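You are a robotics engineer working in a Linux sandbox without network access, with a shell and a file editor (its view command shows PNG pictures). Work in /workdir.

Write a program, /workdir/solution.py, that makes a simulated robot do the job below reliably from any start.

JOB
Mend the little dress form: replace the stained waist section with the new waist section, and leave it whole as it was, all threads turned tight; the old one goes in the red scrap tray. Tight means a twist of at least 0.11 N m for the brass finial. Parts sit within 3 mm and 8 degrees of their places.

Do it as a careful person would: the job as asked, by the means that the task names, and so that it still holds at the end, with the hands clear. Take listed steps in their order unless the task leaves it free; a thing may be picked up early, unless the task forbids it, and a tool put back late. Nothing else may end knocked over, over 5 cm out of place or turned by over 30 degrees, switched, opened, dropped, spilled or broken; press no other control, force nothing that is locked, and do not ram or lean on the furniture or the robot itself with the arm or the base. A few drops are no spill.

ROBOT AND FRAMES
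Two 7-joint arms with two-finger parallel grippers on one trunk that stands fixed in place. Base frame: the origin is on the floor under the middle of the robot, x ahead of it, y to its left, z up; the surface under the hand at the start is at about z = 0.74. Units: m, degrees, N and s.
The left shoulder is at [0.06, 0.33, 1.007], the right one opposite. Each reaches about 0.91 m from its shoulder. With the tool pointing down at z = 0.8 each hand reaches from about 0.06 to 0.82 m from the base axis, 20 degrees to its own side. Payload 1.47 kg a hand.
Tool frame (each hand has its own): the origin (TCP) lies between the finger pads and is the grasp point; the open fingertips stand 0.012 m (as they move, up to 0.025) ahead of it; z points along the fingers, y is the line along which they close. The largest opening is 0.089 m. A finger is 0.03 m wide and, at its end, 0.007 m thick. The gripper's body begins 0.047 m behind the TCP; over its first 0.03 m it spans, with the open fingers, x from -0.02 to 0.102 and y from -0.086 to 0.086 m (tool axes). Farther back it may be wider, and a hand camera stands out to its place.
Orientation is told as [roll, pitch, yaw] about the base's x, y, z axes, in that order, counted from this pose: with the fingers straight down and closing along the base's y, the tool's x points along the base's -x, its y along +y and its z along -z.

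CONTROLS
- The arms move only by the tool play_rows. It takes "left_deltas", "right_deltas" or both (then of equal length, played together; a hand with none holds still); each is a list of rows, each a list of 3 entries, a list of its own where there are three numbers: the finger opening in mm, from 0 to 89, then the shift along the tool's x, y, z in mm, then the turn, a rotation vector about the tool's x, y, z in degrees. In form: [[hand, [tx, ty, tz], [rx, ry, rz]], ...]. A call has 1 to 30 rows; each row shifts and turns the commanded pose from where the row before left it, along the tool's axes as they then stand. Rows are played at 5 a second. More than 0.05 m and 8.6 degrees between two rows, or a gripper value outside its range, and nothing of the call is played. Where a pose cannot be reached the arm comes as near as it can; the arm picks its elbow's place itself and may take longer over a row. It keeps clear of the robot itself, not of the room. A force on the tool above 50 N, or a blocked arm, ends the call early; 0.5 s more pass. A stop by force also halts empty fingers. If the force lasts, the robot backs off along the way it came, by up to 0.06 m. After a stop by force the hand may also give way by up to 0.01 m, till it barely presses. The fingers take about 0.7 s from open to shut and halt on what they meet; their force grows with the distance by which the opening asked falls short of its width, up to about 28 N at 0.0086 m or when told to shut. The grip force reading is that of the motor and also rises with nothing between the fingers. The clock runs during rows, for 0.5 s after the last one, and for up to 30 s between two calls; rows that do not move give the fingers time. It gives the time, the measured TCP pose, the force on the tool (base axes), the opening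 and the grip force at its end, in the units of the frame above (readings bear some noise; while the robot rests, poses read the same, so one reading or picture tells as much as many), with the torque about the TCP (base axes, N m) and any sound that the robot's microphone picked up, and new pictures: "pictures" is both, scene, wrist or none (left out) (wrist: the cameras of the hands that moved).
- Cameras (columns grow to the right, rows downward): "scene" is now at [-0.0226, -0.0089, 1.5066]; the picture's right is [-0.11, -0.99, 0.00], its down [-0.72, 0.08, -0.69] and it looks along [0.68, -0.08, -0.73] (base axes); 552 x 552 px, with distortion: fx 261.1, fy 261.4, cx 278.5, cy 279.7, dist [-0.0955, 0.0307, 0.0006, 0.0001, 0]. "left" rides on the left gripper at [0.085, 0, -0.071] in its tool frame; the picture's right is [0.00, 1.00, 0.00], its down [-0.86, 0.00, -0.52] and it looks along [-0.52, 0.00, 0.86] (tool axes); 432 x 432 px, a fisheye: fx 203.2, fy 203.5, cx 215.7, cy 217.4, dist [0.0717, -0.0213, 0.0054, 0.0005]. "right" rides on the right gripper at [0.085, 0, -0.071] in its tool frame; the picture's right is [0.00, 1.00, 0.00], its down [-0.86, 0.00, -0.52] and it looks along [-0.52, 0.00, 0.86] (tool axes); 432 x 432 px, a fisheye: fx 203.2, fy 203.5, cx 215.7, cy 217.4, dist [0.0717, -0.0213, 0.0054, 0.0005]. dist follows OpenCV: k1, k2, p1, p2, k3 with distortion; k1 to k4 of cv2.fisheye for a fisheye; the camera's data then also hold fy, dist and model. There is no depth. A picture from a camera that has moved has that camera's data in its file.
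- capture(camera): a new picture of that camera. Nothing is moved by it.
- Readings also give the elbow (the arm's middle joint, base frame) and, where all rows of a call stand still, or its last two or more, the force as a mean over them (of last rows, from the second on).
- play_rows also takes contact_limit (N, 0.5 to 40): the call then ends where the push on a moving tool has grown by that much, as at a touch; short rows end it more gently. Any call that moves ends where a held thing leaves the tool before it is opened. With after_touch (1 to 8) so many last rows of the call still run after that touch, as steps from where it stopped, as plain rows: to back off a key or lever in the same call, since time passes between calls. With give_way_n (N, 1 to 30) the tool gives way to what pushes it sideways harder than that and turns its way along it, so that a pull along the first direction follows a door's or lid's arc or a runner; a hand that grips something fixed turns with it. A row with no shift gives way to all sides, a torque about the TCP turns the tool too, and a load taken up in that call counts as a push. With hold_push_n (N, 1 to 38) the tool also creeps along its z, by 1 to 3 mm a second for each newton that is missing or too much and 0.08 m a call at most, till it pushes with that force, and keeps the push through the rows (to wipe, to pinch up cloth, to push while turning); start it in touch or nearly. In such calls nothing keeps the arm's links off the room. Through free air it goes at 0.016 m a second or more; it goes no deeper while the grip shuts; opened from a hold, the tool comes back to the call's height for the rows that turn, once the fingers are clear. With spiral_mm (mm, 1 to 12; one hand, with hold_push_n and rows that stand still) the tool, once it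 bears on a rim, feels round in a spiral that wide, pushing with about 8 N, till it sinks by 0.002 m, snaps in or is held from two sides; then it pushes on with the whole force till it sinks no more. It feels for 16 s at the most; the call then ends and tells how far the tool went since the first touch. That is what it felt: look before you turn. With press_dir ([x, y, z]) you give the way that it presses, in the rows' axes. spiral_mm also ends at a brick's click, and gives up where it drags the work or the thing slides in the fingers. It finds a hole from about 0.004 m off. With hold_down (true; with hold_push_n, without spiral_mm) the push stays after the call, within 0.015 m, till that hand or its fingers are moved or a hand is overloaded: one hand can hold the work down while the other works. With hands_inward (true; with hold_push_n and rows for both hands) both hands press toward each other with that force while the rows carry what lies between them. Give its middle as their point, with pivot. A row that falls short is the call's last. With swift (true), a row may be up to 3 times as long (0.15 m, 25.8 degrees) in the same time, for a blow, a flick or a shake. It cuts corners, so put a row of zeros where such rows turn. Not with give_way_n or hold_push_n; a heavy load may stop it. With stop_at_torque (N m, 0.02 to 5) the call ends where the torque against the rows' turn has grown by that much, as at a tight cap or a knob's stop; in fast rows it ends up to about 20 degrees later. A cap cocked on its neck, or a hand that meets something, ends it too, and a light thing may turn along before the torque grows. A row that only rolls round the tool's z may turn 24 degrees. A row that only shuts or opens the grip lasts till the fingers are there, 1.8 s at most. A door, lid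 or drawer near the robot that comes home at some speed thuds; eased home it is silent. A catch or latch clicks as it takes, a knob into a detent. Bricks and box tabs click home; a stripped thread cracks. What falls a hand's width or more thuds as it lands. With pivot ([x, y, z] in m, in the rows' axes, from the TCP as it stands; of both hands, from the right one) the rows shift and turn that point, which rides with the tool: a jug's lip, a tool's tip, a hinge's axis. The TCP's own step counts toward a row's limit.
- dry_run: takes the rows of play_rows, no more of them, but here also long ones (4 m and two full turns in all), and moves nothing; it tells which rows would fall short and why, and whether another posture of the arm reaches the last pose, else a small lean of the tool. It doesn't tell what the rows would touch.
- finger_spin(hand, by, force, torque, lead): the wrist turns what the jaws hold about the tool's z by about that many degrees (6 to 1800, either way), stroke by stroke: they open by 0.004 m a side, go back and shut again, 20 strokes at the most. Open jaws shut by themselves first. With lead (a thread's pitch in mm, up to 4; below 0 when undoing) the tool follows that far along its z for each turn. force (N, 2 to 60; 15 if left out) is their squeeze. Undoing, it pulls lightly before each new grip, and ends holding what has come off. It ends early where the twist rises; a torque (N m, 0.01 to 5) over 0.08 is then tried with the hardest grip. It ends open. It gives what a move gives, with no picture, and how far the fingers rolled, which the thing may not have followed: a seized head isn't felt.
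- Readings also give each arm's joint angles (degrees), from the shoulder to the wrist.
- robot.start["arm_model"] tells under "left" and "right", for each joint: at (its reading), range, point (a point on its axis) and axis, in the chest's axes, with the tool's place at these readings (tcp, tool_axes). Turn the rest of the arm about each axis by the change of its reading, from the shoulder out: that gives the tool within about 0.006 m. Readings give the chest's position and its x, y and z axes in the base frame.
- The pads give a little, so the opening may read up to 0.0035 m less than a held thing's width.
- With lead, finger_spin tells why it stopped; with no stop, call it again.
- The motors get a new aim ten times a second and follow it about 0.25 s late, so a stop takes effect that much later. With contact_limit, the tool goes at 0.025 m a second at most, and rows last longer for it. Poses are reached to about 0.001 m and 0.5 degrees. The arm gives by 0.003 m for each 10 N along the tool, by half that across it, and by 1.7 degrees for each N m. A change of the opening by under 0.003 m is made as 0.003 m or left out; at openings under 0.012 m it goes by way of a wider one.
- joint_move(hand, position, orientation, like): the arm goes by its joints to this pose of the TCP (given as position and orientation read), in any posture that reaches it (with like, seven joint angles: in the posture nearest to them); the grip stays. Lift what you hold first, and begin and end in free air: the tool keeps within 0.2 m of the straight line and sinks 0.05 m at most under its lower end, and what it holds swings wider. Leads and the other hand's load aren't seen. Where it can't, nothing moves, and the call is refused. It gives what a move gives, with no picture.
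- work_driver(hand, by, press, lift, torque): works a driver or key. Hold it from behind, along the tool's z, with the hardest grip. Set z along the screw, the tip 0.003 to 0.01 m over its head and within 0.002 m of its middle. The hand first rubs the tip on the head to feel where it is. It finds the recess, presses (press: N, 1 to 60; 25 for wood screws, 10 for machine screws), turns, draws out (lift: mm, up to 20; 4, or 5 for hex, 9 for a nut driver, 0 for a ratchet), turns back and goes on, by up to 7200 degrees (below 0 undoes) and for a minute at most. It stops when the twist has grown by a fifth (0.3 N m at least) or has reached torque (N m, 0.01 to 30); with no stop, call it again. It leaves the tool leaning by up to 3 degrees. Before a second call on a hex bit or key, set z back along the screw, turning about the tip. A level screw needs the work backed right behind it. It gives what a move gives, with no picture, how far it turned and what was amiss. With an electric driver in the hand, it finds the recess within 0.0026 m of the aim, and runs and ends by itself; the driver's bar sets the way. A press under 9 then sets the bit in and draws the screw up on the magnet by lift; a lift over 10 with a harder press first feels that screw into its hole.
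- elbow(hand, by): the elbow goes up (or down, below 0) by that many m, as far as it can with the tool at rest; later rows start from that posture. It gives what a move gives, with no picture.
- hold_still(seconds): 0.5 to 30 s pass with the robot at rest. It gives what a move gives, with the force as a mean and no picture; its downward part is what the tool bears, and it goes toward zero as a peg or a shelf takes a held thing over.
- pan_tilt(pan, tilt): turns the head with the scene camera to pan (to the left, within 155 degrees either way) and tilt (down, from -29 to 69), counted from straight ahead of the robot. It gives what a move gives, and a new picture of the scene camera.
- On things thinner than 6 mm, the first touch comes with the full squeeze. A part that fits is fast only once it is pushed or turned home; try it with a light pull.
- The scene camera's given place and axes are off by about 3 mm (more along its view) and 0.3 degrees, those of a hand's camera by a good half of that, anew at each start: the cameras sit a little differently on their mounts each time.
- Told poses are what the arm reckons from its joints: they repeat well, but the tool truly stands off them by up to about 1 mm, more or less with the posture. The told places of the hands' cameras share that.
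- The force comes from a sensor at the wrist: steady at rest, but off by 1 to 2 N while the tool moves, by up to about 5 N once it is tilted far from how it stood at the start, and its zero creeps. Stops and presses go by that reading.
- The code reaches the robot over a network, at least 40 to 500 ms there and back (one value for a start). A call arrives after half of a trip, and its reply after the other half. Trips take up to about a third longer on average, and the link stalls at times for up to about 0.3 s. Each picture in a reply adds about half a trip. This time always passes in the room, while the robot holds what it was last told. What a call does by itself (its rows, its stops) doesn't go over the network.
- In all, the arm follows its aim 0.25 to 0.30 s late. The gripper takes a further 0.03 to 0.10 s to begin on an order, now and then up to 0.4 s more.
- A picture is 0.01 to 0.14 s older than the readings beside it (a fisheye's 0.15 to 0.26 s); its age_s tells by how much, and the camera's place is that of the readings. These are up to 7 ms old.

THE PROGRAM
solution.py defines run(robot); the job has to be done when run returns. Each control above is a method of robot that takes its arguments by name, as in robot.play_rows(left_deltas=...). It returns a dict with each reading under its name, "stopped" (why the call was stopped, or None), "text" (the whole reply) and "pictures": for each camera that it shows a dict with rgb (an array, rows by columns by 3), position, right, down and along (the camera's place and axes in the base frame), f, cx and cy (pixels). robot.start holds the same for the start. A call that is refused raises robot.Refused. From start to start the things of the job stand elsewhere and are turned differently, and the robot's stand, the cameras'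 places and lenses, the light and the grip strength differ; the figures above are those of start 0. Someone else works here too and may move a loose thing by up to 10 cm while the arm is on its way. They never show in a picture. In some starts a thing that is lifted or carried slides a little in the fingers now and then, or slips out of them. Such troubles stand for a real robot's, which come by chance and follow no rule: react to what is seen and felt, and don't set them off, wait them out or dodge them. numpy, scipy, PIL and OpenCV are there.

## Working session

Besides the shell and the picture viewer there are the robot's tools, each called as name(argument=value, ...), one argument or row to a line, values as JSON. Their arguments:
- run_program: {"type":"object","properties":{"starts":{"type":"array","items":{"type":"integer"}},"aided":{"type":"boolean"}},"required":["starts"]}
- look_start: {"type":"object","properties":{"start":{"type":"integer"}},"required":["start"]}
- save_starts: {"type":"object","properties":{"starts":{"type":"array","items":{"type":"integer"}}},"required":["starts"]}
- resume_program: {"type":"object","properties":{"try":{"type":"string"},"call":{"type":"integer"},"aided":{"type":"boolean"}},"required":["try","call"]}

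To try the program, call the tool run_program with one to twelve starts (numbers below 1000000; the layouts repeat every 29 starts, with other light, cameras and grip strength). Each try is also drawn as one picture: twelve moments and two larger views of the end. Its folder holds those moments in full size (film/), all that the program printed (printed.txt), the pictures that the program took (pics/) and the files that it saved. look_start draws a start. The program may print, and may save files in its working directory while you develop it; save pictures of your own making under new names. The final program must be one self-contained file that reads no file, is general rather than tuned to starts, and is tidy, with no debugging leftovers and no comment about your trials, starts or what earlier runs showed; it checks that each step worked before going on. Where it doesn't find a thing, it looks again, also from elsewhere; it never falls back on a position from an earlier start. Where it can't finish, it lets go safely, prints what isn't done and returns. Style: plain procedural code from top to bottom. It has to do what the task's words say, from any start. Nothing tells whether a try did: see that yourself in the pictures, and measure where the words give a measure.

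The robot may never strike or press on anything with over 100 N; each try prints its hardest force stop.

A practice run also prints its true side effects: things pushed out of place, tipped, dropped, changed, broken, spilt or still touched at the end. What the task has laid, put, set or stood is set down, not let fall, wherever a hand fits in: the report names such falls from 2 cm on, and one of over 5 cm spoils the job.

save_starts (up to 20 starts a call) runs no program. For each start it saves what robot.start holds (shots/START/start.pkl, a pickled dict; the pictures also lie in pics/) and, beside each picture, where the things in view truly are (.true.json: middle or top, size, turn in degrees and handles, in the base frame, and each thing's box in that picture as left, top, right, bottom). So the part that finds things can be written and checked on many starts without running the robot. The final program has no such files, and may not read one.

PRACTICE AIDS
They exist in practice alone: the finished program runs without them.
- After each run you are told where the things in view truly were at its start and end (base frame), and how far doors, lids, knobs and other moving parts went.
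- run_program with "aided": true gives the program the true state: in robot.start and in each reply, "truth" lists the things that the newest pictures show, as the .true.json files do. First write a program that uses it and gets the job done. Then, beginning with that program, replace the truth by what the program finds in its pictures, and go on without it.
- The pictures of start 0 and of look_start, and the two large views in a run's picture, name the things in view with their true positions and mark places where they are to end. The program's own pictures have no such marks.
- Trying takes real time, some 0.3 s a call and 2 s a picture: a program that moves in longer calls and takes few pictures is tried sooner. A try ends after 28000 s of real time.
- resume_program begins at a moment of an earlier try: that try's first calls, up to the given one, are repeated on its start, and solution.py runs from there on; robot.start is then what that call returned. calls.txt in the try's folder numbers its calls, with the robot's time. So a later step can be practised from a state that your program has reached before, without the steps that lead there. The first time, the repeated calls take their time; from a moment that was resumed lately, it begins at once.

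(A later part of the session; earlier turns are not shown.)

run_program(
  starts=[3,6,7,8,9,10,13,14,16,17,18,19],
  aided=true,
)

```text
start 3: the program ran to its end; ended at 929 s after 490 calls; force stops 0; side effects: none; picture: runs/023_start3/film.png
truly, at the start (base frame, m): dress form foot middle [0.5, 0.088, 0.86], turned -73.0 degrees; seat section middle [0.502, 0.089, 0.806], turned -73.0 degrees; hip section middle [0.502, 0.089, 0.828], turned -73.0 degrees; new waist section middle [0.623, 0.264, 0.755], turned -86.0 degrees; rib section middle [0.497, 0.087, 0.872], turned -73.0 degrees; bust section middle [0.495, 0.087, 0.894], turned -73.0 degrees; chest section middle [0.497, 0.087, 0.916], turned -73.0 degrees; shoulder section middle [0.501, 0.088, 0.938], turned -73.0 degrees; neck block middle [0.5, 0.088, 0.959], turned -73.0 degrees; brass finial middle [0.5, 0.088, 0.986], turned -73.0 degrees; stained waist section middle [0.5, 0.088, 0.85], turned -73.0 degrees; red scrap tray top [0.524, -0.093, 0.744], turned -106.0 degrees
truly, at the end (base frame, m): dress form foot middle [0.501, 0.089, 0.86], turned -74.0 degrees; seat section middle [0.503, 0.09, 0.806], turned -74.0 degrees; hip section middle [0.503, 0.09, 0.828], turned -74.0 degrees; new waist section middle [0.501, 0.089, 0.85], turned -74.0 degrees; rib section middle [0.498, 0.088, 0.872], turned -73.0 degrees; bust section middle [0.496, 0.088, 0.894], turned -75.0 degrees; chest section middle [0.497, 0.088, 0.916], turned -74.0 degrees; shoulder section middle [0.501, 0.089, 0.938], turned -75.0 degrees; neck block middle [0.501, 0.089, 0.959], turned -72.0 degrees; brass finial middle [0.501, 0.089, 0.986], turned -63.0 degrees; stained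 waist section middle [0.524, -0.092, 0.755], turned -16.0 degrees; red scrap tray top [0.524, -0.093, 0.744], turned -106.0 degrees
270 SHORT (([ 0.3492, -0.1096,
715 UNWIND l[0.3623 0.1839 1.1
The dress form is mended.

start 6: the program ran to its end; ended at 868 s after 543 calls; force stops 0; side effects: none; picture: runs/023_start6/film.png
truly, at the start (base frame, m): dress form foot middle [0.634, 0.175, 0.86], turned -132.0 degrees; seat section middle [0.635, 0.173, 0.806], turned -132.0 degrees; hip section middle [0.635, 0.173, 0.828], turned -132.0 degrees; new waist section middle [0.545, 0.349, 0.755], turned -87.0 degrees; rib section middle [0.632, 0.176, 0.872], turned -132.0 degrees; bust section middle [0.63, 0.178, 0.894], turned -132.0 degrees; chest section middle [0.631, 0.177, 0.916], turned -132.0 degrees; shoulder section middle [0.634, 0.174, 0.938], turned -132.0 degrees; neck block middle [0.634, 0.174, 0.959], turned -132.0 degrees; brass finial middle [0.634, 0.175, 0.986], turned -132.0 degrees; stained waist section middle [0.634, 0.174, 0.85], turned -132.0 degrees; red scrap tray top [0.572, -0.007, 0.744], turned -86.0 degrees
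truly, at the end (base frame, m): dress form foot middle [0.635, 0.175, 0.86], turned -132.0 degrees; seat section middle [0.637, 0.174, 0.806], turned -132.0 degrees; hip section middle [0.637, 0.174, 0.828], turned -132.0 degrees; new waist section middle [0.636, 0.175, 0.85], turned -132.0 degrees; rib section middle [0.633, 0.177, 0.872], turned -132.0 degrees; bust section middle [0.631, 0.178, 0.894], turned -133.0 degrees; chest section middle [0.632, 0.178, 0.916], turned -133.0 degrees; shoulder section middle [0.636, 0.175, 0.938], turned -134.0 degrees; neck block middle [0.635, 0.175, 0.959], turned -66.0 degrees; brass finial middle [0.635, 0.175, 0.986], turned -137.0 degrees; stained waist section middle [0.569, -0.006, 0.755], turned -124.0 degrees; red scrap tray top [0.573, -0.007, 0.744], turned -86.0 degrees
189 SLIP neck r[0.3696 0.3764 
189 RECOVER neck [0.3696 0.376
The dress form is mended.

start 7: the program ran to its end; ended at 778 s after 491 calls; force stops 0; side effects: none; picture: runs/023_start7/film.png
truly, at the start (base frame, m): dress form foot middle [0.664, 0.09, 0.86], turned -104.0 degrees; seat section middle [0.666, 0.089, 0.806], turned -105.0 degrees; hip section middle [0.666, 0.089, 0.828], turned -105.0 degrees; new waist section middle [0.53, 0.262, 0.755], turned -84.0 degrees; rib section middle [0.661, 0.091, 0.872], turned -105.0 degrees; bust section middle [0.659, 0.091, 0.894], turned -105.0 degrees; chest section middle [0.66, 0.091, 0.916], turned -105.0 degrees; shoulder section middle [0.664, 0.09, 0.938], turned -105.0 degrees; neck block middle [0.664, 0.09, 0.959], turned -105.0 degrees; brass finial middle [0.664, 0.09, 0.986], turned -104.0 degrees; stained waist section middle [0.664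, 0.09, 0.85], turned -105.0 degrees; red scrap tray top [0.572, -0.099, 0.744], turned -75.0 degrees; green spares tray middle [0.53, 0.262, 0.746], turned -84.0 degrees
truly, at the end (base frame, m): dress form foot middle [0.664, 0.09, 0.86], turned -104.0 degrees; seat section middle [0.666, 0.09, 0.806], turned -104.0 degrees; hip section middle [0.666, 0.09, 0.828], turned -104.0 degrees; new waist section middle [0.664, 0.09, 0.85], turned -103.0 degrees; rib section middle [0.661, 0.09, 0.872], turned -104.0 degrees; bust section middle [0.659, 0.091, 0.894], turned -102.0 degrees; chest section middle [0.66, 0.091, 0.916], turned -102.0 degrees; shoulder section middle [0.664, 0.09, 0.938], turned -102.0 degrees; neck block middle [0.664, 0.09, 0.959], turned -101.0 degrees; brass finial middle [0.664, 0.09, 0.986], turned -86.0 degrees; stained waist section middle [0.567, -0.1, 0.755], turned -124.0 degrees; red scrap tray top [0.572, -0.099, 0.744], turned -75.0 degrees
The dress form is mended.

start 8: the program ran to its end; ended at 932 s after 503 calls; force stops 0; side effects: none; picture: runs/023_start8/film.png
truly, at the start (base frame, m): dress form foot middle [0.513, 0.011, 0.86], turned -75.0 degrees; seat section middle [0.515, 0.011, 0.806], turned -75.0 degrees; hip section middle [0.515, 0.011, 0.828], turned -75.0 degrees; new waist section middle [0.574, 0.205, 0.755], turned -102.0 degrees; rib section middle [0.511, 0.01, 0.872], turned -75.0 degrees; bust section middle [0.509, 0.009, 0.894], turned -75.0 degrees; chest section middle [0.51, 0.01, 0.916], turned -75.0 degrees; shoulder section middle [0.514, 0.011, 0.938], turned -75.0 degrees; neck block middle [0.513, 0.011, 0.959], turned -75.0 degrees; brass finial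 middle [0.513, 0.011, 0.986], turned -75.0 degrees; stained waist section middle [0.513, 0.011, 0.85], turned -75.0 degrees; red scrap tray top [0.501, -0.17, 0.744], turned -94.0 degrees; red scrap tray middle [0.501, -0.17, 0.752], turned -94.0 degrees
truly, at the end (base frame, m): dress form foot middle [0.513, 0.009, 0.86], turned -78.0 degrees; seat section middle [0.515, 0.009, 0.806], turned -78.0 degrees; hip section middle [0.515, 0.009, 0.828], turned -78.0 degrees; new waist section middle [0.514, 0.009, 0.85], turned -78.0 degrees; rib section middle [0.511, 0.008, 0.872], turned -78.0 degrees; bust section middle [0.509, 0.008, 0.894], turned -77.0 degrees; chest section middle [0.51, 0.008, 0.916], turned -78.0 degrees; shoulder section middle [0.514, 0.009, 0.938], turned -78.0 degrees; neck block middle [0.514, 0.009, 0.959], turned -77.0 degrees; brass finial middle [0.513, 0.009, 0.986], turned -61.0 degrees; stained waist section middle [0.501, -0.172, 0.755], turned -30.0 degrees; red scrap tray top [0.502, -0.171, 0.744], turned -94.0 degrees
The dress form is mended.

start 9: the program ran to its end; ended at 965 s after 494 calls; force stops 0; side effects: none; picture: runs/023_start9/film.png
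truly, at the start (base frame, m): dress form foot middle [0.654, 0.174, 0.86], turned -74.0 degrees; seat section middle [0.656, 0.175, 0.806], turned -74.0 degrees; hip section middle [0.656, 0.175, 0.828], turned -74.0 degrees; new waist section middle [0.65, 0.346, 0.755], turned -100.0 degrees; rib section middle [0.651, 0.173, 0.872], turned -74.0 degrees; bust section middle [0.649, 0.173, 0.894], turned -74.0 degrees; chest section middle [0.65, 0.173, 0.916], turned -74.0 degrees; shoulder section middle [0.654, 0.174, 0.938], turned -74.0 degrees; neck block middle [0.654, 0.174, 0.959], turned -74.0 degrees; brass finial middle [0.654, 0.174, 0.986], turned -74.0 degrees; stained waist section middle [0.654, 0.174, 0.85], turned -74.0 degrees; red scrap tray top [0.648, 0.003, 0.744], turned -93.0 degrees
truly, at the end (base frame, m): dress form foot middle [0.654, 0.174, 0.86], turned -73.0 degrees; seat section middle [0.656, 0.174, 0.806], turned -74.0 degrees; hip section middle [0.656, 0.174, 0.828], turned -74.0 degrees; new waist section middle [0.654, 0.174, 0.85], turned -74.0 degrees; rib section middle [0.652, 0.173, 0.872], turned -74.0 degrees; bust section middle [0.649, 0.172, 0.894], turned -74.0 degrees; chest section middle [0.65, 0.172, 0.916], turned -73.0 degrees; shoulder section middle [0.655, 0.174, 0.938], turned -73.0 degrees; neck block middle [0.654, 0.174, 0.959], turned -75.0 degrees; brass finial middle [0.654, 0.174, 0.986], turned -62.0 degrees; stained waist section middle [0.649, 0.004, 0.755], turned -30.0 degrees; red scrap tray top [0.649, 0.003, 0.744], turned -93.0 degrees
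The dress form is mended.

start 10: the program ran to its end; ended at 876 s after 551 calls; force stops 0; side effects: none; picture: runs/023_start10/film.png
truly, at the start (base frame, m): dress form foot middle [0.584, 0.136, 0.86], turned -94.0 degrees; seat section middle [0.587, 0.136, 0.806], turned -94.0 degrees; hip section middle [0.586, 0.136, 0.828], turned -94.0 degrees; new waist section middle [0.633, 0.311, 0.755], turned -100.0 degrees; rib section middle [0.581, 0.136, 0.872], turned -94.0 degrees; bust section middle [0.579, 0.136, 0.894], turned -94.0 degrees; chest section middle [0.58, 0.136, 0.916], turned -94.0 degrees; shoulder section middle [0.585, 0.136, 0.938], turned -94.0 degrees; neck block middle [0.584, 0.136, 0.959], turned -94.0 degrees; brass finial middle [0.584, 0.136, 0.986], turned -94.0 degrees; stained waist section middle [0.584, 0.136, 0.85], turned -94.0 degrees; red scrap tray top [0.624, -0.056, 0.744], turned -88.0 degrees
truly, at the end (base frame, m): dress form foot middle [0.584, 0.136, 0.86], turned -94.0 degrees; seat section middle [0.587, 0.136, 0.806], turned -94.0 degrees; hip section middle [0.587, 0.136, 0.828], turned -94.0 degrees; new waist section middle [0.584, 0.136, 0.85], turned -93.0 degrees; rib section middle [0.581, 0.136, 0.872], turned -92.0 degrees; bust section middle [0.579, 0.136, 0.894], turned -92.0 degrees; chest section middle [0.58, 0.136, 0.916], turned -91.0 degrees; shoulder section middle [0.585, 0.136, 0.938], turned -91.0 degrees; neck block middle [0.584, 0.136, 0.959], turned -84.0 degrees; brass finial middle [0.584, 0.136, 0.986], turned -79.0 degrees; stained waist section middle [0.615, -0.055, 0.755], turned -125.0 degrees; red scrap tray top [0.624, -0.056,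 0.744], turned -88.0 degrees
535 SLIP chest r[0.3729 0.1758
535 RECOVER chest [0.3729 0.17
596 SLIP shoulder r[0.3698 0.2
596 RECOVER shoulder [0.3698 0
The dress form is mended.

start 13: the program ran to its end; ended at 924 s after 533 calls; force stops 0; side effects: none; picture: runs/023_start13/film.png
truly, at the start (base frame, m): dress form foot middle [0.499, 0.154, 0.86], turned -87.0 degrees; seat section middle [0.502, 0.154, 0.806], turned -87.0 degrees; hip section middle [0.502, 0.154, 0.828], turned -87.0 degrees; new waist section middle [0.538, 0.352, 0.755], turned -106.0 degrees; rib section middle [0.497, 0.153, 0.872], turned -87.0 degrees; bust section middle [0.495, 0.153, 0.894], turned -87.0 degrees; chest section middle [0.496, 0.153, 0.916], turned -87.0 degrees; shoulder section middle [0.5, 0.153, 0.938], turned -87.0 degrees; neck block middle [0.499, 0.153, 0.959], turned -87.0 degrees; brass finial middle [0.499, 0.154, 0.986], turned -87.0 degrees; stained waist section middle [0.5, 0.154, 0.85], turned -87.0 degrees; red scrap tray top [0.534, -0.012, 0.744], turned -89.0 degrees
truly, at the end (base frame, m): dress form foot middle [0.504, 0.155, 0.86], turned -92.0 degrees; seat section middle [0.507, 0.154, 0.806], turned -92.0 degrees; hip section middle [0.507, 0.154, 0.828], turned -92.0 degrees; new waist section middle [0.505, 0.154, 0.85], turned -92.0 degrees; rib section middle [0.502, 0.154, 0.872], turned -92.0 degrees; bust section middle [0.5, 0.154, 0.894], turned -92.0 degrees; chest section middle [0.501, 0.154, 0.916], turned -92.0 degrees; shoulder section middle [0.505, 0.154, 0.938], turned -92.0 degrees; neck block middle [0.504, 0.154, 0.959], turned -71.0 degrees; brass finial middle [0.504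, 0.155, 0.986], turned -77.0 degrees; stained waist section middle [0.532, -0.012, 0.755], turned -15.0 degrees; red scrap tray top [0.534, -0.012, 0.744], turned -89.0 degrees
376 SHORT (([0.4727, 0.3406, 0
915 SHORT (([0.5001, 0.1551, 1
915 UNWIND l[0.4995 0.1546 1.0
Not finished: the left arm cannot get clear of the table. On the post: new waist, rib, bust, chest, shoulder, neck, finial.
917 SHORT (([0.4995, 0.1545, 1
917 UNWIND l[0.4984 0.1557 1.0

start 14: the program ran to its end; ended at 811 s after 496 calls; force stops 0; side effects: none; picture: runs/023_start14/film.png
truly, at the start (base frame, m): dress form foot middle [0.602, 0.111, 0.86], turned -68.0 degrees; seat section middle [0.604, 0.112, 0.806], turned -68.0 degrees; hip section middle [0.604, 0.112, 0.828], turned -68.0 degrees; new waist section middle [0.54, 0.283, 0.755], turned -83.0 degrees; rib section middle [0.599, 0.11, 0.872], turned -69.0 degrees; bust section middle [0.598, 0.109, 0.894], turned -69.0 degrees; chest section middle [0.599, 0.11, 0.916], turned -69.0 degrees; shoulder section middle [0.603, 0.111, 0.938], turned -69.0 degrees; neck block middle [0.602, 0.111, 0.959], turned -69.0 degrees; brass finial middle [0.602, 0.111, 0.986], turned -68.0 degrees; stained waist section middle [0.602, 0.111, 0.85], turned -69.0 degrees; red scrap tray top [0.55, -0.065, 0.744], turned -90.0 degrees
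truly, at the end (base frame, m): dress form foot middle [0.602, 0.111, 0.86], turned -69.0 degrees; seat section middle [0.604, 0.112, 0.806], turned -68.0 degrees; hip section middle [0.604, 0.112, 0.828], turned -68.0 degrees; new waist section middle [0.602, 0.111, 0.85], turned -68.0 degrees; rib section middle [0.599, 0.11, 0.872], turned -67.0 degrees; bust section middle [0.597, 0.109, 0.894], turned -67.0 degrees; chest section middle [0.598, 0.11, 0.916], turned -66.0 degrees; shoulder section middle [0.602, 0.111, 0.938], turned -66.0 degrees; neck block middle [0.602, 0.111, 0.959], turned -66.0 degrees; brass finial middle [0.602, 0.111, 0.986], turned -51.0 degrees; stained waist section middle [0.549, -0.063, 0.755], turned -29.0 degrees; red scrap tray top [0.55, -0.065, 0.744], turned -90.0 degrees
355 UNWIND l[ 0.5437 -0.0603  
The dress form is mended.

start 16: the program ran to its end; ended at 777 s after 493 calls; force stops 0; side effects: none; picture: runs/023_start16/film.png
truly, at the start (base frame, m): dress form foot middle [0.637, 0.109, 0.86], turned -89.0 degrees; seat section middle [0.64, 0.109, 0.806], turned -89.0 degrees; hip section middle [0.64, 0.109, 0.828], turned -89.0 degrees; new waist section middle [0.538, 0.271, 0.755], turned -86.0 degrees; rib section middle [0.635, 0.109, 0.872], turned -89.0 degrees; bust section middle [0.633, 0.109, 0.894], turned -89.0 degrees; chest section middle [0.634, 0.109, 0.916], turned -89.0 degrees; shoulder section middle [0.638, 0.109, 0.938], turned -89.0 degrees; neck block middle [0.637, 0.109, 0.959], turned -89.0 degrees; brass finial middle [0.637, 0.109, 0.986], turned -89.0 degrees; stained waist section middle [0.638, 0.109, 0.85], turned -89.0 degrees; red scrap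 tray top [0.549, -0.049, 0.744], turned -93.0 degrees
truly, at the end (base frame, m): dress form foot middle [0.637, 0.109, 0.86], turned -89.0 degrees; seat section middle [0.64, 0.109, 0.806], turned -89.0 degrees; hip section middle [0.64, 0.109, 0.828], turned -90.0 degrees; new waist section middle [0.637, 0.109, 0.85], turned -89.0 degrees; rib section middle [0.634, 0.109, 0.872], turned -89.0 degrees; bust section middle [0.632, 0.109, 0.894], turned -88.0 degrees; chest section middle [0.633, 0.109, 0.916], turned -89.0 degrees; shoulder section middle [0.638, 0.109, 0.938], turned -89.0 degrees; neck block middle [0.637, 0.109, 0.959], turned -89.0 degrees; brass finial middle [0.637, 0.109, 0.986], turned -83.0 degrees; stained waist section middle [0.551, -0.048, 0.755], turned -46.0 degrees; red scrap tray top [0.55, -0.049, 0.744], turned -93.0 degrees
452 SLIP chest l[ 0.4162 -0.01
452 RECOVER chest [ 0.4162 -0.
The dress form is mended.

start 17: the program ran to its end; ended at 786 s after 488 calls; force stops 0; side effects: none; picture: runs/023_start17/film.png
truly, at the start (base frame, m): dress form foot middle [0.662, 0.176, 0.86], turned -80.0 degrees; seat section middle [0.664, 0.176, 0.806], turned -80.0 degrees; hip section middle [0.664, 0.176, 0.828], turned -80.0 degrees; new waist section middle [0.533, 0.365, 0.755], turned -91.0 degrees; rib section middle [0.659, 0.175, 0.872], turned -80.0 degrees; bust section middle [0.657, 0.175, 0.894], turned -80.0 degrees; chest section middle [0.658, 0.175, 0.916], turned -80.0 degrees; shoulder section middle [0.662, 0.176, 0.938], turned -80.0 degrees; neck block middle [0.662, 0.176, 0.959], turned -80.0 degrees; brass finial middle [0.662, 0.176, 0.986], turned -80.0 degrees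; stained waist section middle [0.662, 0.176, 0.85], turned -80.0 degrees; red scrap tray top [0.499, 0.026, 0.744], turned -79.0 degrees
truly, at the end (base frame, m): dress form foot middle [0.661, 0.175, 0.86], turned -81.0 degrees; seat section middle [0.664, 0.176, 0.806], turned -81.0 degrees; hip section middle [0.664, 0.176, 0.828], turned -81.0 degrees; new waist section middle [0.662, 0.175, 0.85], turned -80.0 degrees; rib section middle [0.659, 0.175, 0.872], turned -81.0 degrees; bust section middle [0.657, 0.175, 0.894], turned -81.0 degrees; chest section middle [0.658, 0.175, 0.916], turned -80.0 degrees; shoulder section middle [0.662, 0.176, 0.938], turned -81.0 degrees; neck block middle [0.661, 0.176, 0.959], turned -92.0 degrees; brass finial middle [0.661, 0.175, 0.986], turned -67.0 degrees; stained waist section middle [0.499, 0.023, 0.755], turned -30.0 degrees; red scrap tray top [0.499, 0.026, 0.744], turned -79.0 degrees
The dress form is mended.

start 18: the program ran to its end; ended at 914 s after 504 calls; force stops 0; side effects: none; picture: runs/023_start18/film.png
truly, at the start (base frame, m): dress form foot middle [0.62, 0.17, 0.86], turned -129.0 degrees; seat section middle [0.622, 0.168, 0.806], turned -129.0 degrees; hip section middle [0.622, 0.168, 0.828], turned -129.0 degrees; new waist section middle [0.593, 0.346, 0.755], turned -86.0 degrees; rib section middle [0.618, 0.171, 0.872], turned -129.0 degrees; bust section middle [0.617, 0.173, 0.894], turned -129.0 degrees; chest section middle [0.617, 0.172, 0.916], turned -129.0 degrees; shoulder section middle [0.621, 0.169, 0.938], turned -129.0 degrees; neck block middle [0.62, 0.17, 0.959], turned -129.0 degrees; brass finial middle [0.62, 0.17,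 0.986], turned -129.0 degrees; stained waist section middle [0.621, 0.17, 0.85], turned -129.0 degrees; red scrap tray top [0.584, -0.012, 0.744], turned -92.0 degrees
truly, at the end (base frame, m): dress form foot middle [0.619, 0.17, 0.86], turned -129.0 degrees; seat section middle [0.621, 0.168, 0.806], turned -130.0 degrees; hip section middle [0.621, 0.168, 0.828], turned -130.0 degrees; new waist section middle [0.619, 0.17, 0.85], turned 50.0 degrees; rib section middle [0.617, 0.171, 0.872], turned -128.0 degrees; bust section middle [0.615, 0.172, 0.894], turned -128.0 degrees; chest section middle [0.616, 0.172, 0.916], turned -128.0 degrees; shoulder section middle [0.619, 0.169, 0.938], turned -129.0 degrees; neck block middle [0.619, 0.17, 0.959], turned -130.0 degrees; brass finial middle [0.619, 0.17, 0.986], turned -114.0 degrees; stained waist section middle [0.58, -0.009, 0.755], turned -94.0 degrees; red scrap tray top [0.584, -0.011, 0.744], turned -92.0 degrees
420 SHORT (([ 0.3679, -0.1097,
The dress form is mended.

start 19: the program ran to its end; ended at 847 s after 518 calls; force stops 0; side effects: none; picture: runs/023_start19/film.png
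truly, at the start (base frame, m): dress form foot middle [0.661, 0.148, 0.86], turned -103.0 degrees; seat section middle [0.663, 0.147, 0.806], turned -103.0 degrees; hip section middle [0.663, 0.147, 0.828], turned -103.0 degrees; new waist section middle [0.652, 0.34, 0.755], turned -58.0 degrees; rib section middle [0.658, 0.148, 0.872], turned -103.0 degrees; bust section middle [0.657, 0.149, 0.894], turned -103.0 degrees; chest section middle [0.658, 0.149, 0.916], turned -103.0 degrees; shoulder section middle [0.662, 0.148, 0.938], turned -103.0 degrees; neck block middle [0.661, 0.148, 0.959], turned -103.0 degrees; brass finial middle [0.661, 0.148, 0.986], turned -103.0 degrees; stained waist section middle [0.661, 0.148, 0.85], turned -103.0 degrees; red scrap tray top [0.65, -0.015, 0.744], turned -90.0 degrees
truly, at the end (base frame, m): dress form foot middle [0.661, 0.148, 0.86], turned -104.0 degrees; seat section middle [0.663, 0.148, 0.806], turned -104.0 degrees; hip section middle [0.663, 0.148, 0.828], turned -104.0 degrees; new waist section middle [0.662, 0.148, 0.85], turned -103.0 degrees; rib section middle [0.659, 0.148, 0.872], turned -102.0 degrees; bust section middle [0.657, 0.149, 0.894], turned -102.0 degrees; chest section middle [0.658, 0.148, 0.916], turned -102.0 degrees; shoulder section middle [0.662, 0.148, 0.938], turned -101.0 degrees; neck block middle [0.662, 0.148, 0.959], turned -100.0 degrees; brass finial middle [0.661, 0.148, 0.986], turned -88.0 degrees; stained waist section middle [0.646, -0.016, 0.755], turned -93.0 degrees; red scrap tray top [0.651, -0.015, 0.744], turned -90.0 degrees
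The dress form is mended.
```

```bash
cd /workdir; ls; ls runs | tail -30; wc -l dev/main.py
```

```text
__pycache__
dev
pics
runs
shots
solution.py
start0
tmp
014_start9
015_start0
016_start0
016_start1
016_start11
017_start11
018_start0
019_start0
020_start0
020_start1
020_start11
020_start12
020_start15
020_start2
020_start4
020_start5
021_start1
022_start2
023_start10
023_start13
023_start14
023_start16
023_start17
023_start18
023_start19
023_start3
023_start6
023_start7
023_start8
023_start9
1263 dev/main.py
```

```bash
cd /workdir; sed -n 1,420p dev/main.py
```

```text
"""Mend the little dress form.

The finial is unscrewed, the parts above the waist are lifted off the post and laid in a row,
the stained waist goes to the red tray, and the form is built up again on the new waist.
Everything is found with the hand cameras, by fitting the parts' outlines to the pictures.

A hand pose is (position, heading, tilt): the fingers point down at tilt 0 and lean towards
the heading as the tilt grows. A part's pose is (middle of its underside, axes).
"""
import cv2
import numpy as np
from scipy.ndimage import gaussian_filter1d
from scipy.spatial import cKDTree
from scipy.spatial.transform import Rotation

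# Heights in m.
TABLE = 0.74
TRAY_FLOOR = 0.744
BODY_BASE = 0.795
BAR_TOP = 0.967
STUD_TOP = 0.981
THREAD_LENGTH = 0.006
SEAT = {'finial': 0.969, 'neck': 0.949, 'shoulder': 0.927, 'chest': 0.905, 'bust': 0.883,
        'rib': 0.861, 'old waist': 0.839, 'new waist': 0.839}
UPPER_PARTS = ['finial', 'neck', 'shoulder', 'chest', 'bust', 'rib']
ROUND_PARTS = ['finial', 'neck']

# Shapes in mm. The body: height, half length, depth to the front, depth to the back.
BODY = [(0, 41.8, 26.2, 28.8), (11, 43, 26.3, 32.3), (22, 42.8, 26.4, 31.3), (33, 38.9, 25.3, 27.8),
        (44, 33.2, 23.2, 23.8), (55, 31.6, 22.1, 22), (66, 31.4, 22.5, 21.5), (77, 33.9, 23.8, 21.6),
        (88, 36.7, 29.2, 23.7), (99, 38, 33.5, 23.8), (110, 39.2, 32.1, 24.7), (121, 40, 27, 24.7),
        (132, 43, 22.8, 24), (138, 46.3, 20.6, 22.6), (143, 44.6, 19.2, 20.6), (148, 35, 17.6, 18.1),
        (154, 18.6, 14.4, 14.9)]
FINIAL = [(0, 13.4), (17.2, 13.45), (21, 6), (22, 5), (27.7, 7.6), (31.2, 5), (34, 2.3)]
NECK = [(0, 14.1), (10, 14.1), (20, 14.1)]

# Colours after white balance: warmth, greenness and how far each may stray.
COLOUR = {'cream': (0.42, 0.075, 0.2, 0.055), 'brown': (0.65, -0.055, 0.4, 0.06),
          'brass': (1.4, 0.35, 0.6, 0.17), 'red': (1.1, -0.5, 0.5, 0.25),
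          'green': (-0.08, 0.17, 0.15, 0.09), 'grey': (0, 0, 0.14, 0.06)}

# How freely a fit may shift (m) and turn (rad) a shape, about the base's axes.
STANDING = (0.02, 0.02, 1e-4, 1e-4, 1e-4, 0.4)
LEVEL = (0.01, 0.01, 0.003, 1e-4, 1e-4, 0.4)
NEAR_BY = (0.002, 0.002, 0.001, 0.03, 0.03, 0.07)
ANY_WAY = (0.01, 0.01, 0.005, 0.15, 0.15, 0.15)
GOOD_FIT = 0.5

CELL = 0.0025
GRID = np.stack(np.meshgrid(np.arange(0.1, 0.95, CELL), np.arange(-0.6, 0.7, CELL), 0, indexing='ij'), -1)[:, :, 0]

SIDE = {'left': 1, 'right': -1}
SIDE_TILT = 60
SAFE_HEIGHT = 1.05
ROW = {'finial': 0.565, 'neck': 0.495, 'shoulder': 0.41, 'chest': 0.3, 'bust': 0.195, 'rib': 0.095,
       'old waist': 0, 'new waist': 0}
TIGHT = 0.14
TRIES = 6

READING = {}    # the robot's newest readings
GRIP = {}       # hand: the opening asked for, mm
LENS = {}       # hand: white balance and mounting error of its camera
HELD = {}       # hand: name of the part it carries, and that part's pose in the tool's axes
PLACE = {}      # name: pose of a part that is off the form, as last seen
FORM = {}       # the form's pose, the parts on it and what is known of its post
BENCH = {}      # trays, free surface, the row and the hands' tasks


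class Unfinished(Exception):
    """The job cannot go on."""


class Lost(Exception):
    """The part is not where it should be and has to be looked for."""


def up(height):
    return np.array([0, 0, height])


def at_height(point, height):
    return np.array([point[0], point[1], height])


def towards(heading):
    return np.array([np.cos(np.radians(heading)), np.sin(np.radians(heading)), 0])


def bearing(vector):
    return np.degrees(np.arctan2(vector[1], vector[0]))


def wrap(angle):
    return (angle + 180) % 360 - 180


def apart(a, b):
    return np.linalg.norm(np.asarray(a)[..., :2] - np.asarray(b)[..., :2], axis=-1)


def turned(yaw, pitch=0):
    return Rotation.from_euler('yz', [pitch, yaw], degrees=True).as_matrix()


# ---------------------------------------------------------------- shapes

def ring(height, half, front, back, squareness):
    angle = np.linspace(0, 2 * np.pi, 48, endpoint=False)
    x, y = (np.sign(v) * np.abs(v) ** (2 / squareness) for v in (np.cos(angle), np.sin(angle)))
    return np.stack([half * x, np.where(y < 0, front, back) * y, np.full(48, height)], 1) / 1000


def body_rings(low, high):
    """The body's outlines between two heights, measured from the lower one."""
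    low, high = (round((height - BODY_BASE) * 1000) for height in (low, high))
    return np.array([ring(z - low, *size, 2.35) for z, *size in BODY if low <= z <= high])


def shape_of(name):
    if name == 'finial':
        rings, hole, colour = np.array([ring(z, r, r, r, 2) for z, r in FINIAL]), None, 'brass'
    elif name == 'neck':
        rings, hole, colour = np.array([ring(z, r, r, r, 2) for z, r in NECK]), ring(0, 8, 8, 8, 2), 'brown'
    else:
        rings, hole, colour = body_rings(SEAT[name], SEAT[name] + 0.022), ring(0, 7, 3.6, 3.6, 20), 'cream'
    front, back = rings[..., 1].min(), rings[..., 1].max()
    return {'rings': rings, 'hole': hole, 'colour': colour, 'height': rings[..., 2].max(),
            'width': (back - front) * 1000, 'middle': (back + front) / 2}


SHAPE = {name: shape_of(name) for name in SEAT}


def body_up_to(height):
    return {'rings': body_rings(BODY_BASE, height), 'hole': None, 'colour': 'cream'}


def centre_of(name, pose):
    return pose[0] + pose[1] @ [0, SHAPE[name]['middle'], SHAPE[name]['height'] / 2]


def points_of(name, pose):
    return SHAPE[name]['rings'].reshape(-1, 3) @ pose[1].T + pose[0]


# ---------------------------------------------------------------- pictures

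def project(view, points):
    offset = points - view['position']
    x, y, z = offset @ view['right'], offset @ view['down'], offset @ view['along']
    radius = np.hypot(x, y) + 1e-12
    angle = np.arctan2(radius, z)
    scale = angle * np.polyval([*view['dist'][3::-1], 1], angle ** 2) / radius
    return np.stack([view['cx'] + view['f'] * x * scale, view['cy'] + view['fy'] * y * scale], -1)


def sample(view, pixels):
    pixels = pixels.astype(np.float32)
    return cv2.remap(view['rgb'], pixels[..., 0], pixels[..., 1], cv2.INTER_LINEAR)


def from_above(view, height):
    return sample(view, project(view, GRID + up(height)))


def chroma(rgb):
    red, green, blue = np.moveaxis(np.log(rgb + 8), -1, 0)
    return red - blue, green - (red + blue) / 2


def likeness(rgb, colour):
    warmth, greenness = chroma(rgb)
    warm, green, warm_spread, green_spread = COLOUR[colour]
    return 1 / (1 + (((warmth - warm) / warm_spread) ** 2 + ((greenness - green) / green_spread) ** 2) ** 2 / 2)


def smooth(image, size):
    return cv2.blur(np.float32(image), (int(size / CELL) | 1,) * 2)


def camera_axes(view):
    return np.array([view['right'], view['down'], view['along']])


def view_of(picture, hand):
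    """A picture with its highlights spread out and the grey table as white."""
    view = {key: np.array(picture[key], float)
            for key in ('position', 'right', 'down', 'along', 'f', 'fy', 'cx', 'cy', 'dist')}
    rgb = np.float32(picture['rgb'])
    view['rgb'] = rgb + np.float32(0.013) * np.maximum(rgb - 190, 0) ** 2
    if hand not in LENS:
        rgb = from_above(view, TABLE)[(abs(GRID[..., 0] - 0.42) < 0.12) & (abs(GRID[..., 1]) < 0.45)]
        warmth, greenness = chroma(rgb)
        grey = np.median(rgb[(abs(warmth) < 0.3) & (abs(greenness) < 0.08) & (rgb.mean(1) > 70)], 0)
        LENS[hand] = {'white': grey.mean() / grey, 'shift': np.zeros(3), 'checks': 0}
    view['rgb'] *= LENS[hand]['white']
    view['position'] += LENS[hand]['shift'] @ camera_axes(view)
    return view


def outline(view, rings, count):
    """Pixels round the outline of a stack of rings, their outward normals and their places in space."""
    pixels = project(view, rings)
    corner, zoom = pixels.min((0, 1)), 400 / np.ptp(pixels, axis=(0, 1)).max()
    drawn = np.round((pixels - corner) * zoom + 2).astype(np.int32)
    mask = np.zeros((405, 405), np.uint8)
    for k in range(max(1, len(drawn) - 1)):
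        cv2.fillConvexPoly(mask, cv2.convexHull(drawn[k:k + 2].reshape(-1, 2)), 1)
    line = max(cv2.findContours(mask, cv2.RETR_EXTERNAL, cv2.CHAIN_APPROX_NONE)[0], key=len)[:, 0].astype(float)
    chosen = np.linspace(0, len(line), count, endpoint=False).astype(int)
    tangent = gaussian_filter1d(line, 6, 0, order=1, mode='wrap')[chosen]
    normal = tangent[:, ::-1] * [-1, 1] / (np.linalg.norm(tangent, axis=1, keepdims=True) + 1e-9)
    line = (gaussian_filter1d(line, 3, 0, mode='wrap')[chosen] - 2) / zoom + corner
    return line, normal, rings.reshape(-1, 3)[cKDTree(pixels.reshape(-1, 2)).query(line)[1]]


def find_edges(view, line, normal, reach, colour, contrast):
    """How far along each normal the colour ends, and how sure that is."""
    steps = np.arange(-reach - 2.5, reach + 2.6, 0.5)
    rgb = sample(view, line[:, None] + steps[:, None] * normal[:, None])
    like = likeness(gaussian_filter1d(rgb, 1, 1), colour)
    slope = gaussian_filter1d(rgb, 1.4, 1, order=1) * 4 / (rgb.mean((1, 2), keepdims=True) + 15)
    red, green, blue = np.moveaxis(slope, -1, 0)
    strength = np.sqrt(slope.mean(2) ** 2 + 4 * (red - blue) ** 2 + 4 * (2 * green - red - blue) ** 2)
    before, here, after = strength[:, 4:-6], strength[:, 5:-5], strength[:, 6:-4]
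    merit = (here >= before) * (here > after) * here / (here + 0.25)
    merit *= (like[:, :-10] + 0.1) * (1.15 - contrast * like[:, 10:])
    best = np.arange(len(line)), (merit / (1 + (steps[5:-5] / (0.7 * reach)) ** 2)).argmax(1)
    between = (before - after)[best] / np.minimum((before - 2 * here + after)[best], -1e-6) / 4
    return steps[best[1] + 5] + np.clip(between, -0.3, 0.3), np.minimum(merit[best] / 0.4, 1)


def pull_to_edges(view, shape, pose, freedom, with_hole, shares):
    """Move a shape towards the edges that lie within these shares of its size, step by step."""
    position, axes = pose
    freedom, total = np.array(freedom), np.zeros(6)
    size = np.ptp(project(view, shape['rings'] @ axes.T + position), axis=(0, 1)).max()
    for share in shares:
        reach = float(np.clip(round(share * size), 2, 16))
        line, normal, places = outline(view, shape['rings'] @ axes.T + position, 100)
        found = [(normal, places, *find_edges(view, line, normal, reach, shape['colour'], 1))]
        if with_hole and shape['hole'] is not None and share <= 0.03 and abs(axes[2, 2]) > 0.7:
            rim = shape['hole'] + up(shape['height'] * (axes[2, 2] > 0))
            line, normal, places = outline(view, rim[None] @ axes.T + position, 24)
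            found.append((-normal, places, *find_edges(view, line, -normal, reach, shape['colour'], 0.15)))
        normal, places, offset, sureness = map(np.concatenate, zip(*found))
        basis = np.eye(3)[:, None]
        motions = np.concatenate([basis + 0 * places, np.cross(basis, places - position)]) * 1e-5
        effect = ((project(view, places + motions) - project(view, places)) * normal).sum(2).T * 1e5 * freedom
        step = np.zeros(6)
        for spread in (reach / 2, reach / 4, max(reach / 6, 0.4)):
            weighted = effect.T * sureness / (1 + ((offset - effect @ step) / spread) ** 2)
            step = np.linalg.solve(weighted @ effect + 2 * np.eye(6), weighted @ offset - 2 * total)
        total += step
        position = position + (step * freedom)[:3]
        axes = Rotation.from_rotvec((step * freedom)[3:]).as_matrix() @ axes
    return (position, axes), np.mean(sureness / (1 + ((offset - effect @ step) / 0.8) ** 2))


def best_of(fits):
    return max(fits, key=lambda result: result[1], default=(None, 0))


def fit(view, shape, pose, freedom, with_hole=True):
    """Move a shape till its outline lies on the picture's edges. Gives the pose and a quality from 0 to 1."""
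    shares = (0.15, 0.11, 0.08, 0.05, 0.03, 0.02, 0.015, 0.015)
    return best_of(pull_to_edges(view, shape, pose, freedom, with_hole, shares[first:]) for first in (0, 4))


def stripe_vote(view, name, pose):
    """1 where the black stripe shows on the section's front, -1 where it is on its back, else 0."""
    waistline = SHAPE[name]['rings'][1]
    for face, depth in ((-1, waistline[:, 1].min()), (1, waistline[:, 1].max())):
        spots = np.array([[x, depth, waistline[0, 2]] for x in (-0.009, 0, 0.009)]) @ pose[1].T + pose[0]
        sight = view['position'] - spots[1]
        if face * pose[1][:, 1] @ sight > 0.35 * np.linalg.norm(sight):
            left, middle, right = sample(view, project(view, spots)[None])[0].mean(1)
            return -face if middle < 0.65 * min(left, right) else face
    return 0


def floor_at(point):
    in_tray = apart(point, BENCH['tray']) < 0.075 or apart(point, BENCH['spares']) < 0.07
    return TRAY_FLOOR if in_tray else TABLE


def resting_poses(name, centre):
    """The ways in which a part can lie with its centre at this place."""
    if name in ROUND_PARTS:
        ways = [turned(BENCH['row yaw'])] + [turned(yaw, 90) for yaw in range(0, 360, 30)]
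    else:
        ways = [turned(yaw, pitch) for yaw in range(0, 360, 30) for pitch in (0, 180)]
    for axes in ways:
        pose = (np.zeros(3), axes)
        yield at_height(centre - centre_of(name, pose), floor_at(centre) - points_of(name, pose)[:, 2].min()), axes


def colour_patches(view, name):
    """For each cell of the table, how much of a patch as wide as the part has its colour. The form is left out."""
    like = likeness(from_above(view, TABLE + 0.018), SHAPE[name]['colour'])
    for height in np.arange(BODY_BASE - 0.02, body_top() + 0.01, 0.02):
        share = (height - TABLE - 0.018) / (view['position'][2] - TABLE - 0.018)
        like *= apart(GRID + share * (view['position'] - GRID), FORM['pose'][0]) > 0.046
    return smooth(like * BENCH['top'], SHAPE[name]['width'] / 1000)


def spot_part(view, name, near, radius):
    """Fit the part to the patches of its colour on the table, the best fit first."""
    shape = SHAPE[name]
    like = colour_patches(view, name) * (apart(GRID, near) < radius)
    for other, pose in PLACE.items():
        if other != name and SHAPE[other]['colour'] == shape['colour']:
            like *= apart(GRID, pose[0]) > 0.035
    found = []
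    while like.max() > 0.35 and len(found) < 5:
        peak = GRID[np.unravel_index(like.argmax(), like.shape)]
        patch = (apart(GRID, peak) < 0.03) & (like > 0.8 * like.max())
        fits = [fit(view, shape, pose, LEVEL) for pose in resting_poses(name, GRID[patch].mean(0))]
        if name not in ROUND_PARTS:
            fits = [(pose, quality + 0.1 * min(stripe_vote(view, name, pose), 0) + 0.02 * (pose[1][2, 2] - 1))
                    for pose, quality in fits]
        found.append(best_of(fits))
        like *= apart(GRID, peak) > 0.05
    return sorted(found, key=lambda result: -result[1])


def spot_form(views):
    """The dark round foot with the cream body over it."""
    span = np.arange(-30, 31) * CELL
    radius = np.hypot(*np.meshgrid(span, span))
    inside, outside = abs(radius - 0.052) < 0.006, abs(radius - 0.068) < 0.006
    template = np.float32(outside / outside.sum() - inside / inside.sum())
    score = 0
    for view in views:
        rim = cv2.filter2D(np.log(from_above(view, TABLE + 0.004).mean(2) + 30), -1, template)
        cream = smooth(likeness(from_above(view, BODY_BASE + 0.02), 'cream'), 0.06)
        score = score + np.maximum(rim, 0) * (cream + 0.1) * (GRID[..., 0] > 0.3)
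    return GRID[np.unravel_index(score.argmax(), score.shape)] + up(BODY_BASE) if score.max() > 0.1 else None


def spot_tray(views):
    """The corners of the red tray's rim."""
    red = np.max([likeness(from_above(view, TABLE + 0.02), 'red') for view in views], 0) > 0.5
    count, labels, stats, _ = cv2.connectedComponentsWithStats(np.uint8(red))
    for k in 1 + np.argsort(-stats[1:, cv2.CC_STAT_AREA])[:2]:
        box = cv2.minAreaRect(np.float32(GRID[labels == k][:, :2]))
        if abs(min(box[1]) - 0.132) < 0.015 and abs(max(box[1]) - 0.152) < 0.015:
            return cv2.boxPoints(box).astype(float)
    return None


def map_table(views):
    """Where the table top is, and where it is bare."""
    bare = 0
    for view in views:
        rgb = from_above(view, TABLE)
        lit = rgb.mean(2) > 0.4 * np.percentile(rgb.mean(2), 75)
        bare = np.maximum(bare, lit * (likeness(rgb, 'grey') + likeness(rgb, 'green') > 0.5))
    BENCH['bare'] = smooth(bare, 0.03) > 0.8
    off_table = (BENCH['bare'][:, abs(GRID[0, :, 1]) < 0.3].mean(1) < 0.5) & (GRID[:, 0, 0] < 0.4)
    BENCH['edge'] = GRID[off_table, 0, 0].max(initial=0.19) - 0.008
    BENCH['top'] = GRID[..., 0] > BENCH['edge']
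    BENCH['bare'] &= BENCH['top']


# ---------------------------------------------------------------- room for the hand

def tool_axes(heading, tilt):
    return turned(heading, -tilt) @ np.diag([1, -1, -1])


def cells(points):
    return np.clip(np.round((points[..., :2] - GRID[0, 0, :2]) / CELL).astype(int), 0, np.array(GRID.shape[:2]) - 1)


def height_map(without=None):
    """How high the things on the table stand, with a margin round them."""
    heights = np.where(~BENCH['bare'] & (GRID[..., 0] > BENCH['edge'] + 0.2), TABLE + 0.06, 0).astype(np.float32)
    heights[(apart(GRID, BENCH['tray']) < 0.12) | (apart(GRID, BENCH['spares']) < 0.1)] = 0
    cv2.polylines(heights, [cells(BENCH['rim'])[:, ::-1].astype(np.int32)], True, TABLE + 0.025, 2)
    for name, pose in PLACE.items():
        if name != without:
            points = points_of(name, pose)
            cv2.fillConvexPoly(heights, cv2.convexHull(cells(points)[:, ::-1].astype(np.int32)), points[:, 2].max())
    distance = apart(GRID, FORM['pose'][0])
    heights[distance < 0.1] = np.minimum(heights[distance < 0.1], TABLE + 0.025)
    heights[distance < 0.058] = SEAT['neck'] + 0.008
    heights[distance < 0.025] = 1.012
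    return cv2.dilate(heights, np.ones((3, 3)))


def hand_points(opening):
    """Points that fill the fingers, the gripper's body, the camera and the wrist, in the tool's axes."""
    half = opening / 2000
    boxes = [((-0.015, 0.015), (half, half + 0.01), (0, 0.02)), ((-0.015, 0.015), (half, half + 0.02), (-0.045, 0)),
             ((-0.02, 0.02), (0, 0.086), (-0.08, -0.047)), ((0.02, 0.11), (0, 0.035), (-0.11, -0.068)),
             ((-0.058, 0.04), (0, 0.04), (-0.12, -0.084)), ((-0.05, 0.05), (0, 0.05), (-0.3, -0.12))]
    points = np.vstack([np.stack(np.meshgrid(*(np.linspace(a, b, int((b - a) / 0.012) + 2) for a, b in box)), -1)
                        .reshape(-1, 3) for box in boxes])
    return np.vstack([points, points * [1, -1, 1]])


def is_clear(heights, points, poses):
    for position, heading, tilt in poses:
        placed = points @ tool_axes(heading, tilt).T + position
        if np.any(placed[:, 2] < heights[tuple(cells(placed).T)]):
            return False
    return True


def bulk(hand, opening):
    points = hand_points(opening)
    return np.vstack([points, points_of(*HELD[hand])]) if hand in HELD else points


# ---------------------------------------------------------------- moving

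def within_wrist(hand, heading):
    """The heading, counted within the one turn that this wrist can make."""
    return wrap(heading + 40 * SIDE[hand]) - 40 * SIDE[hand]
```

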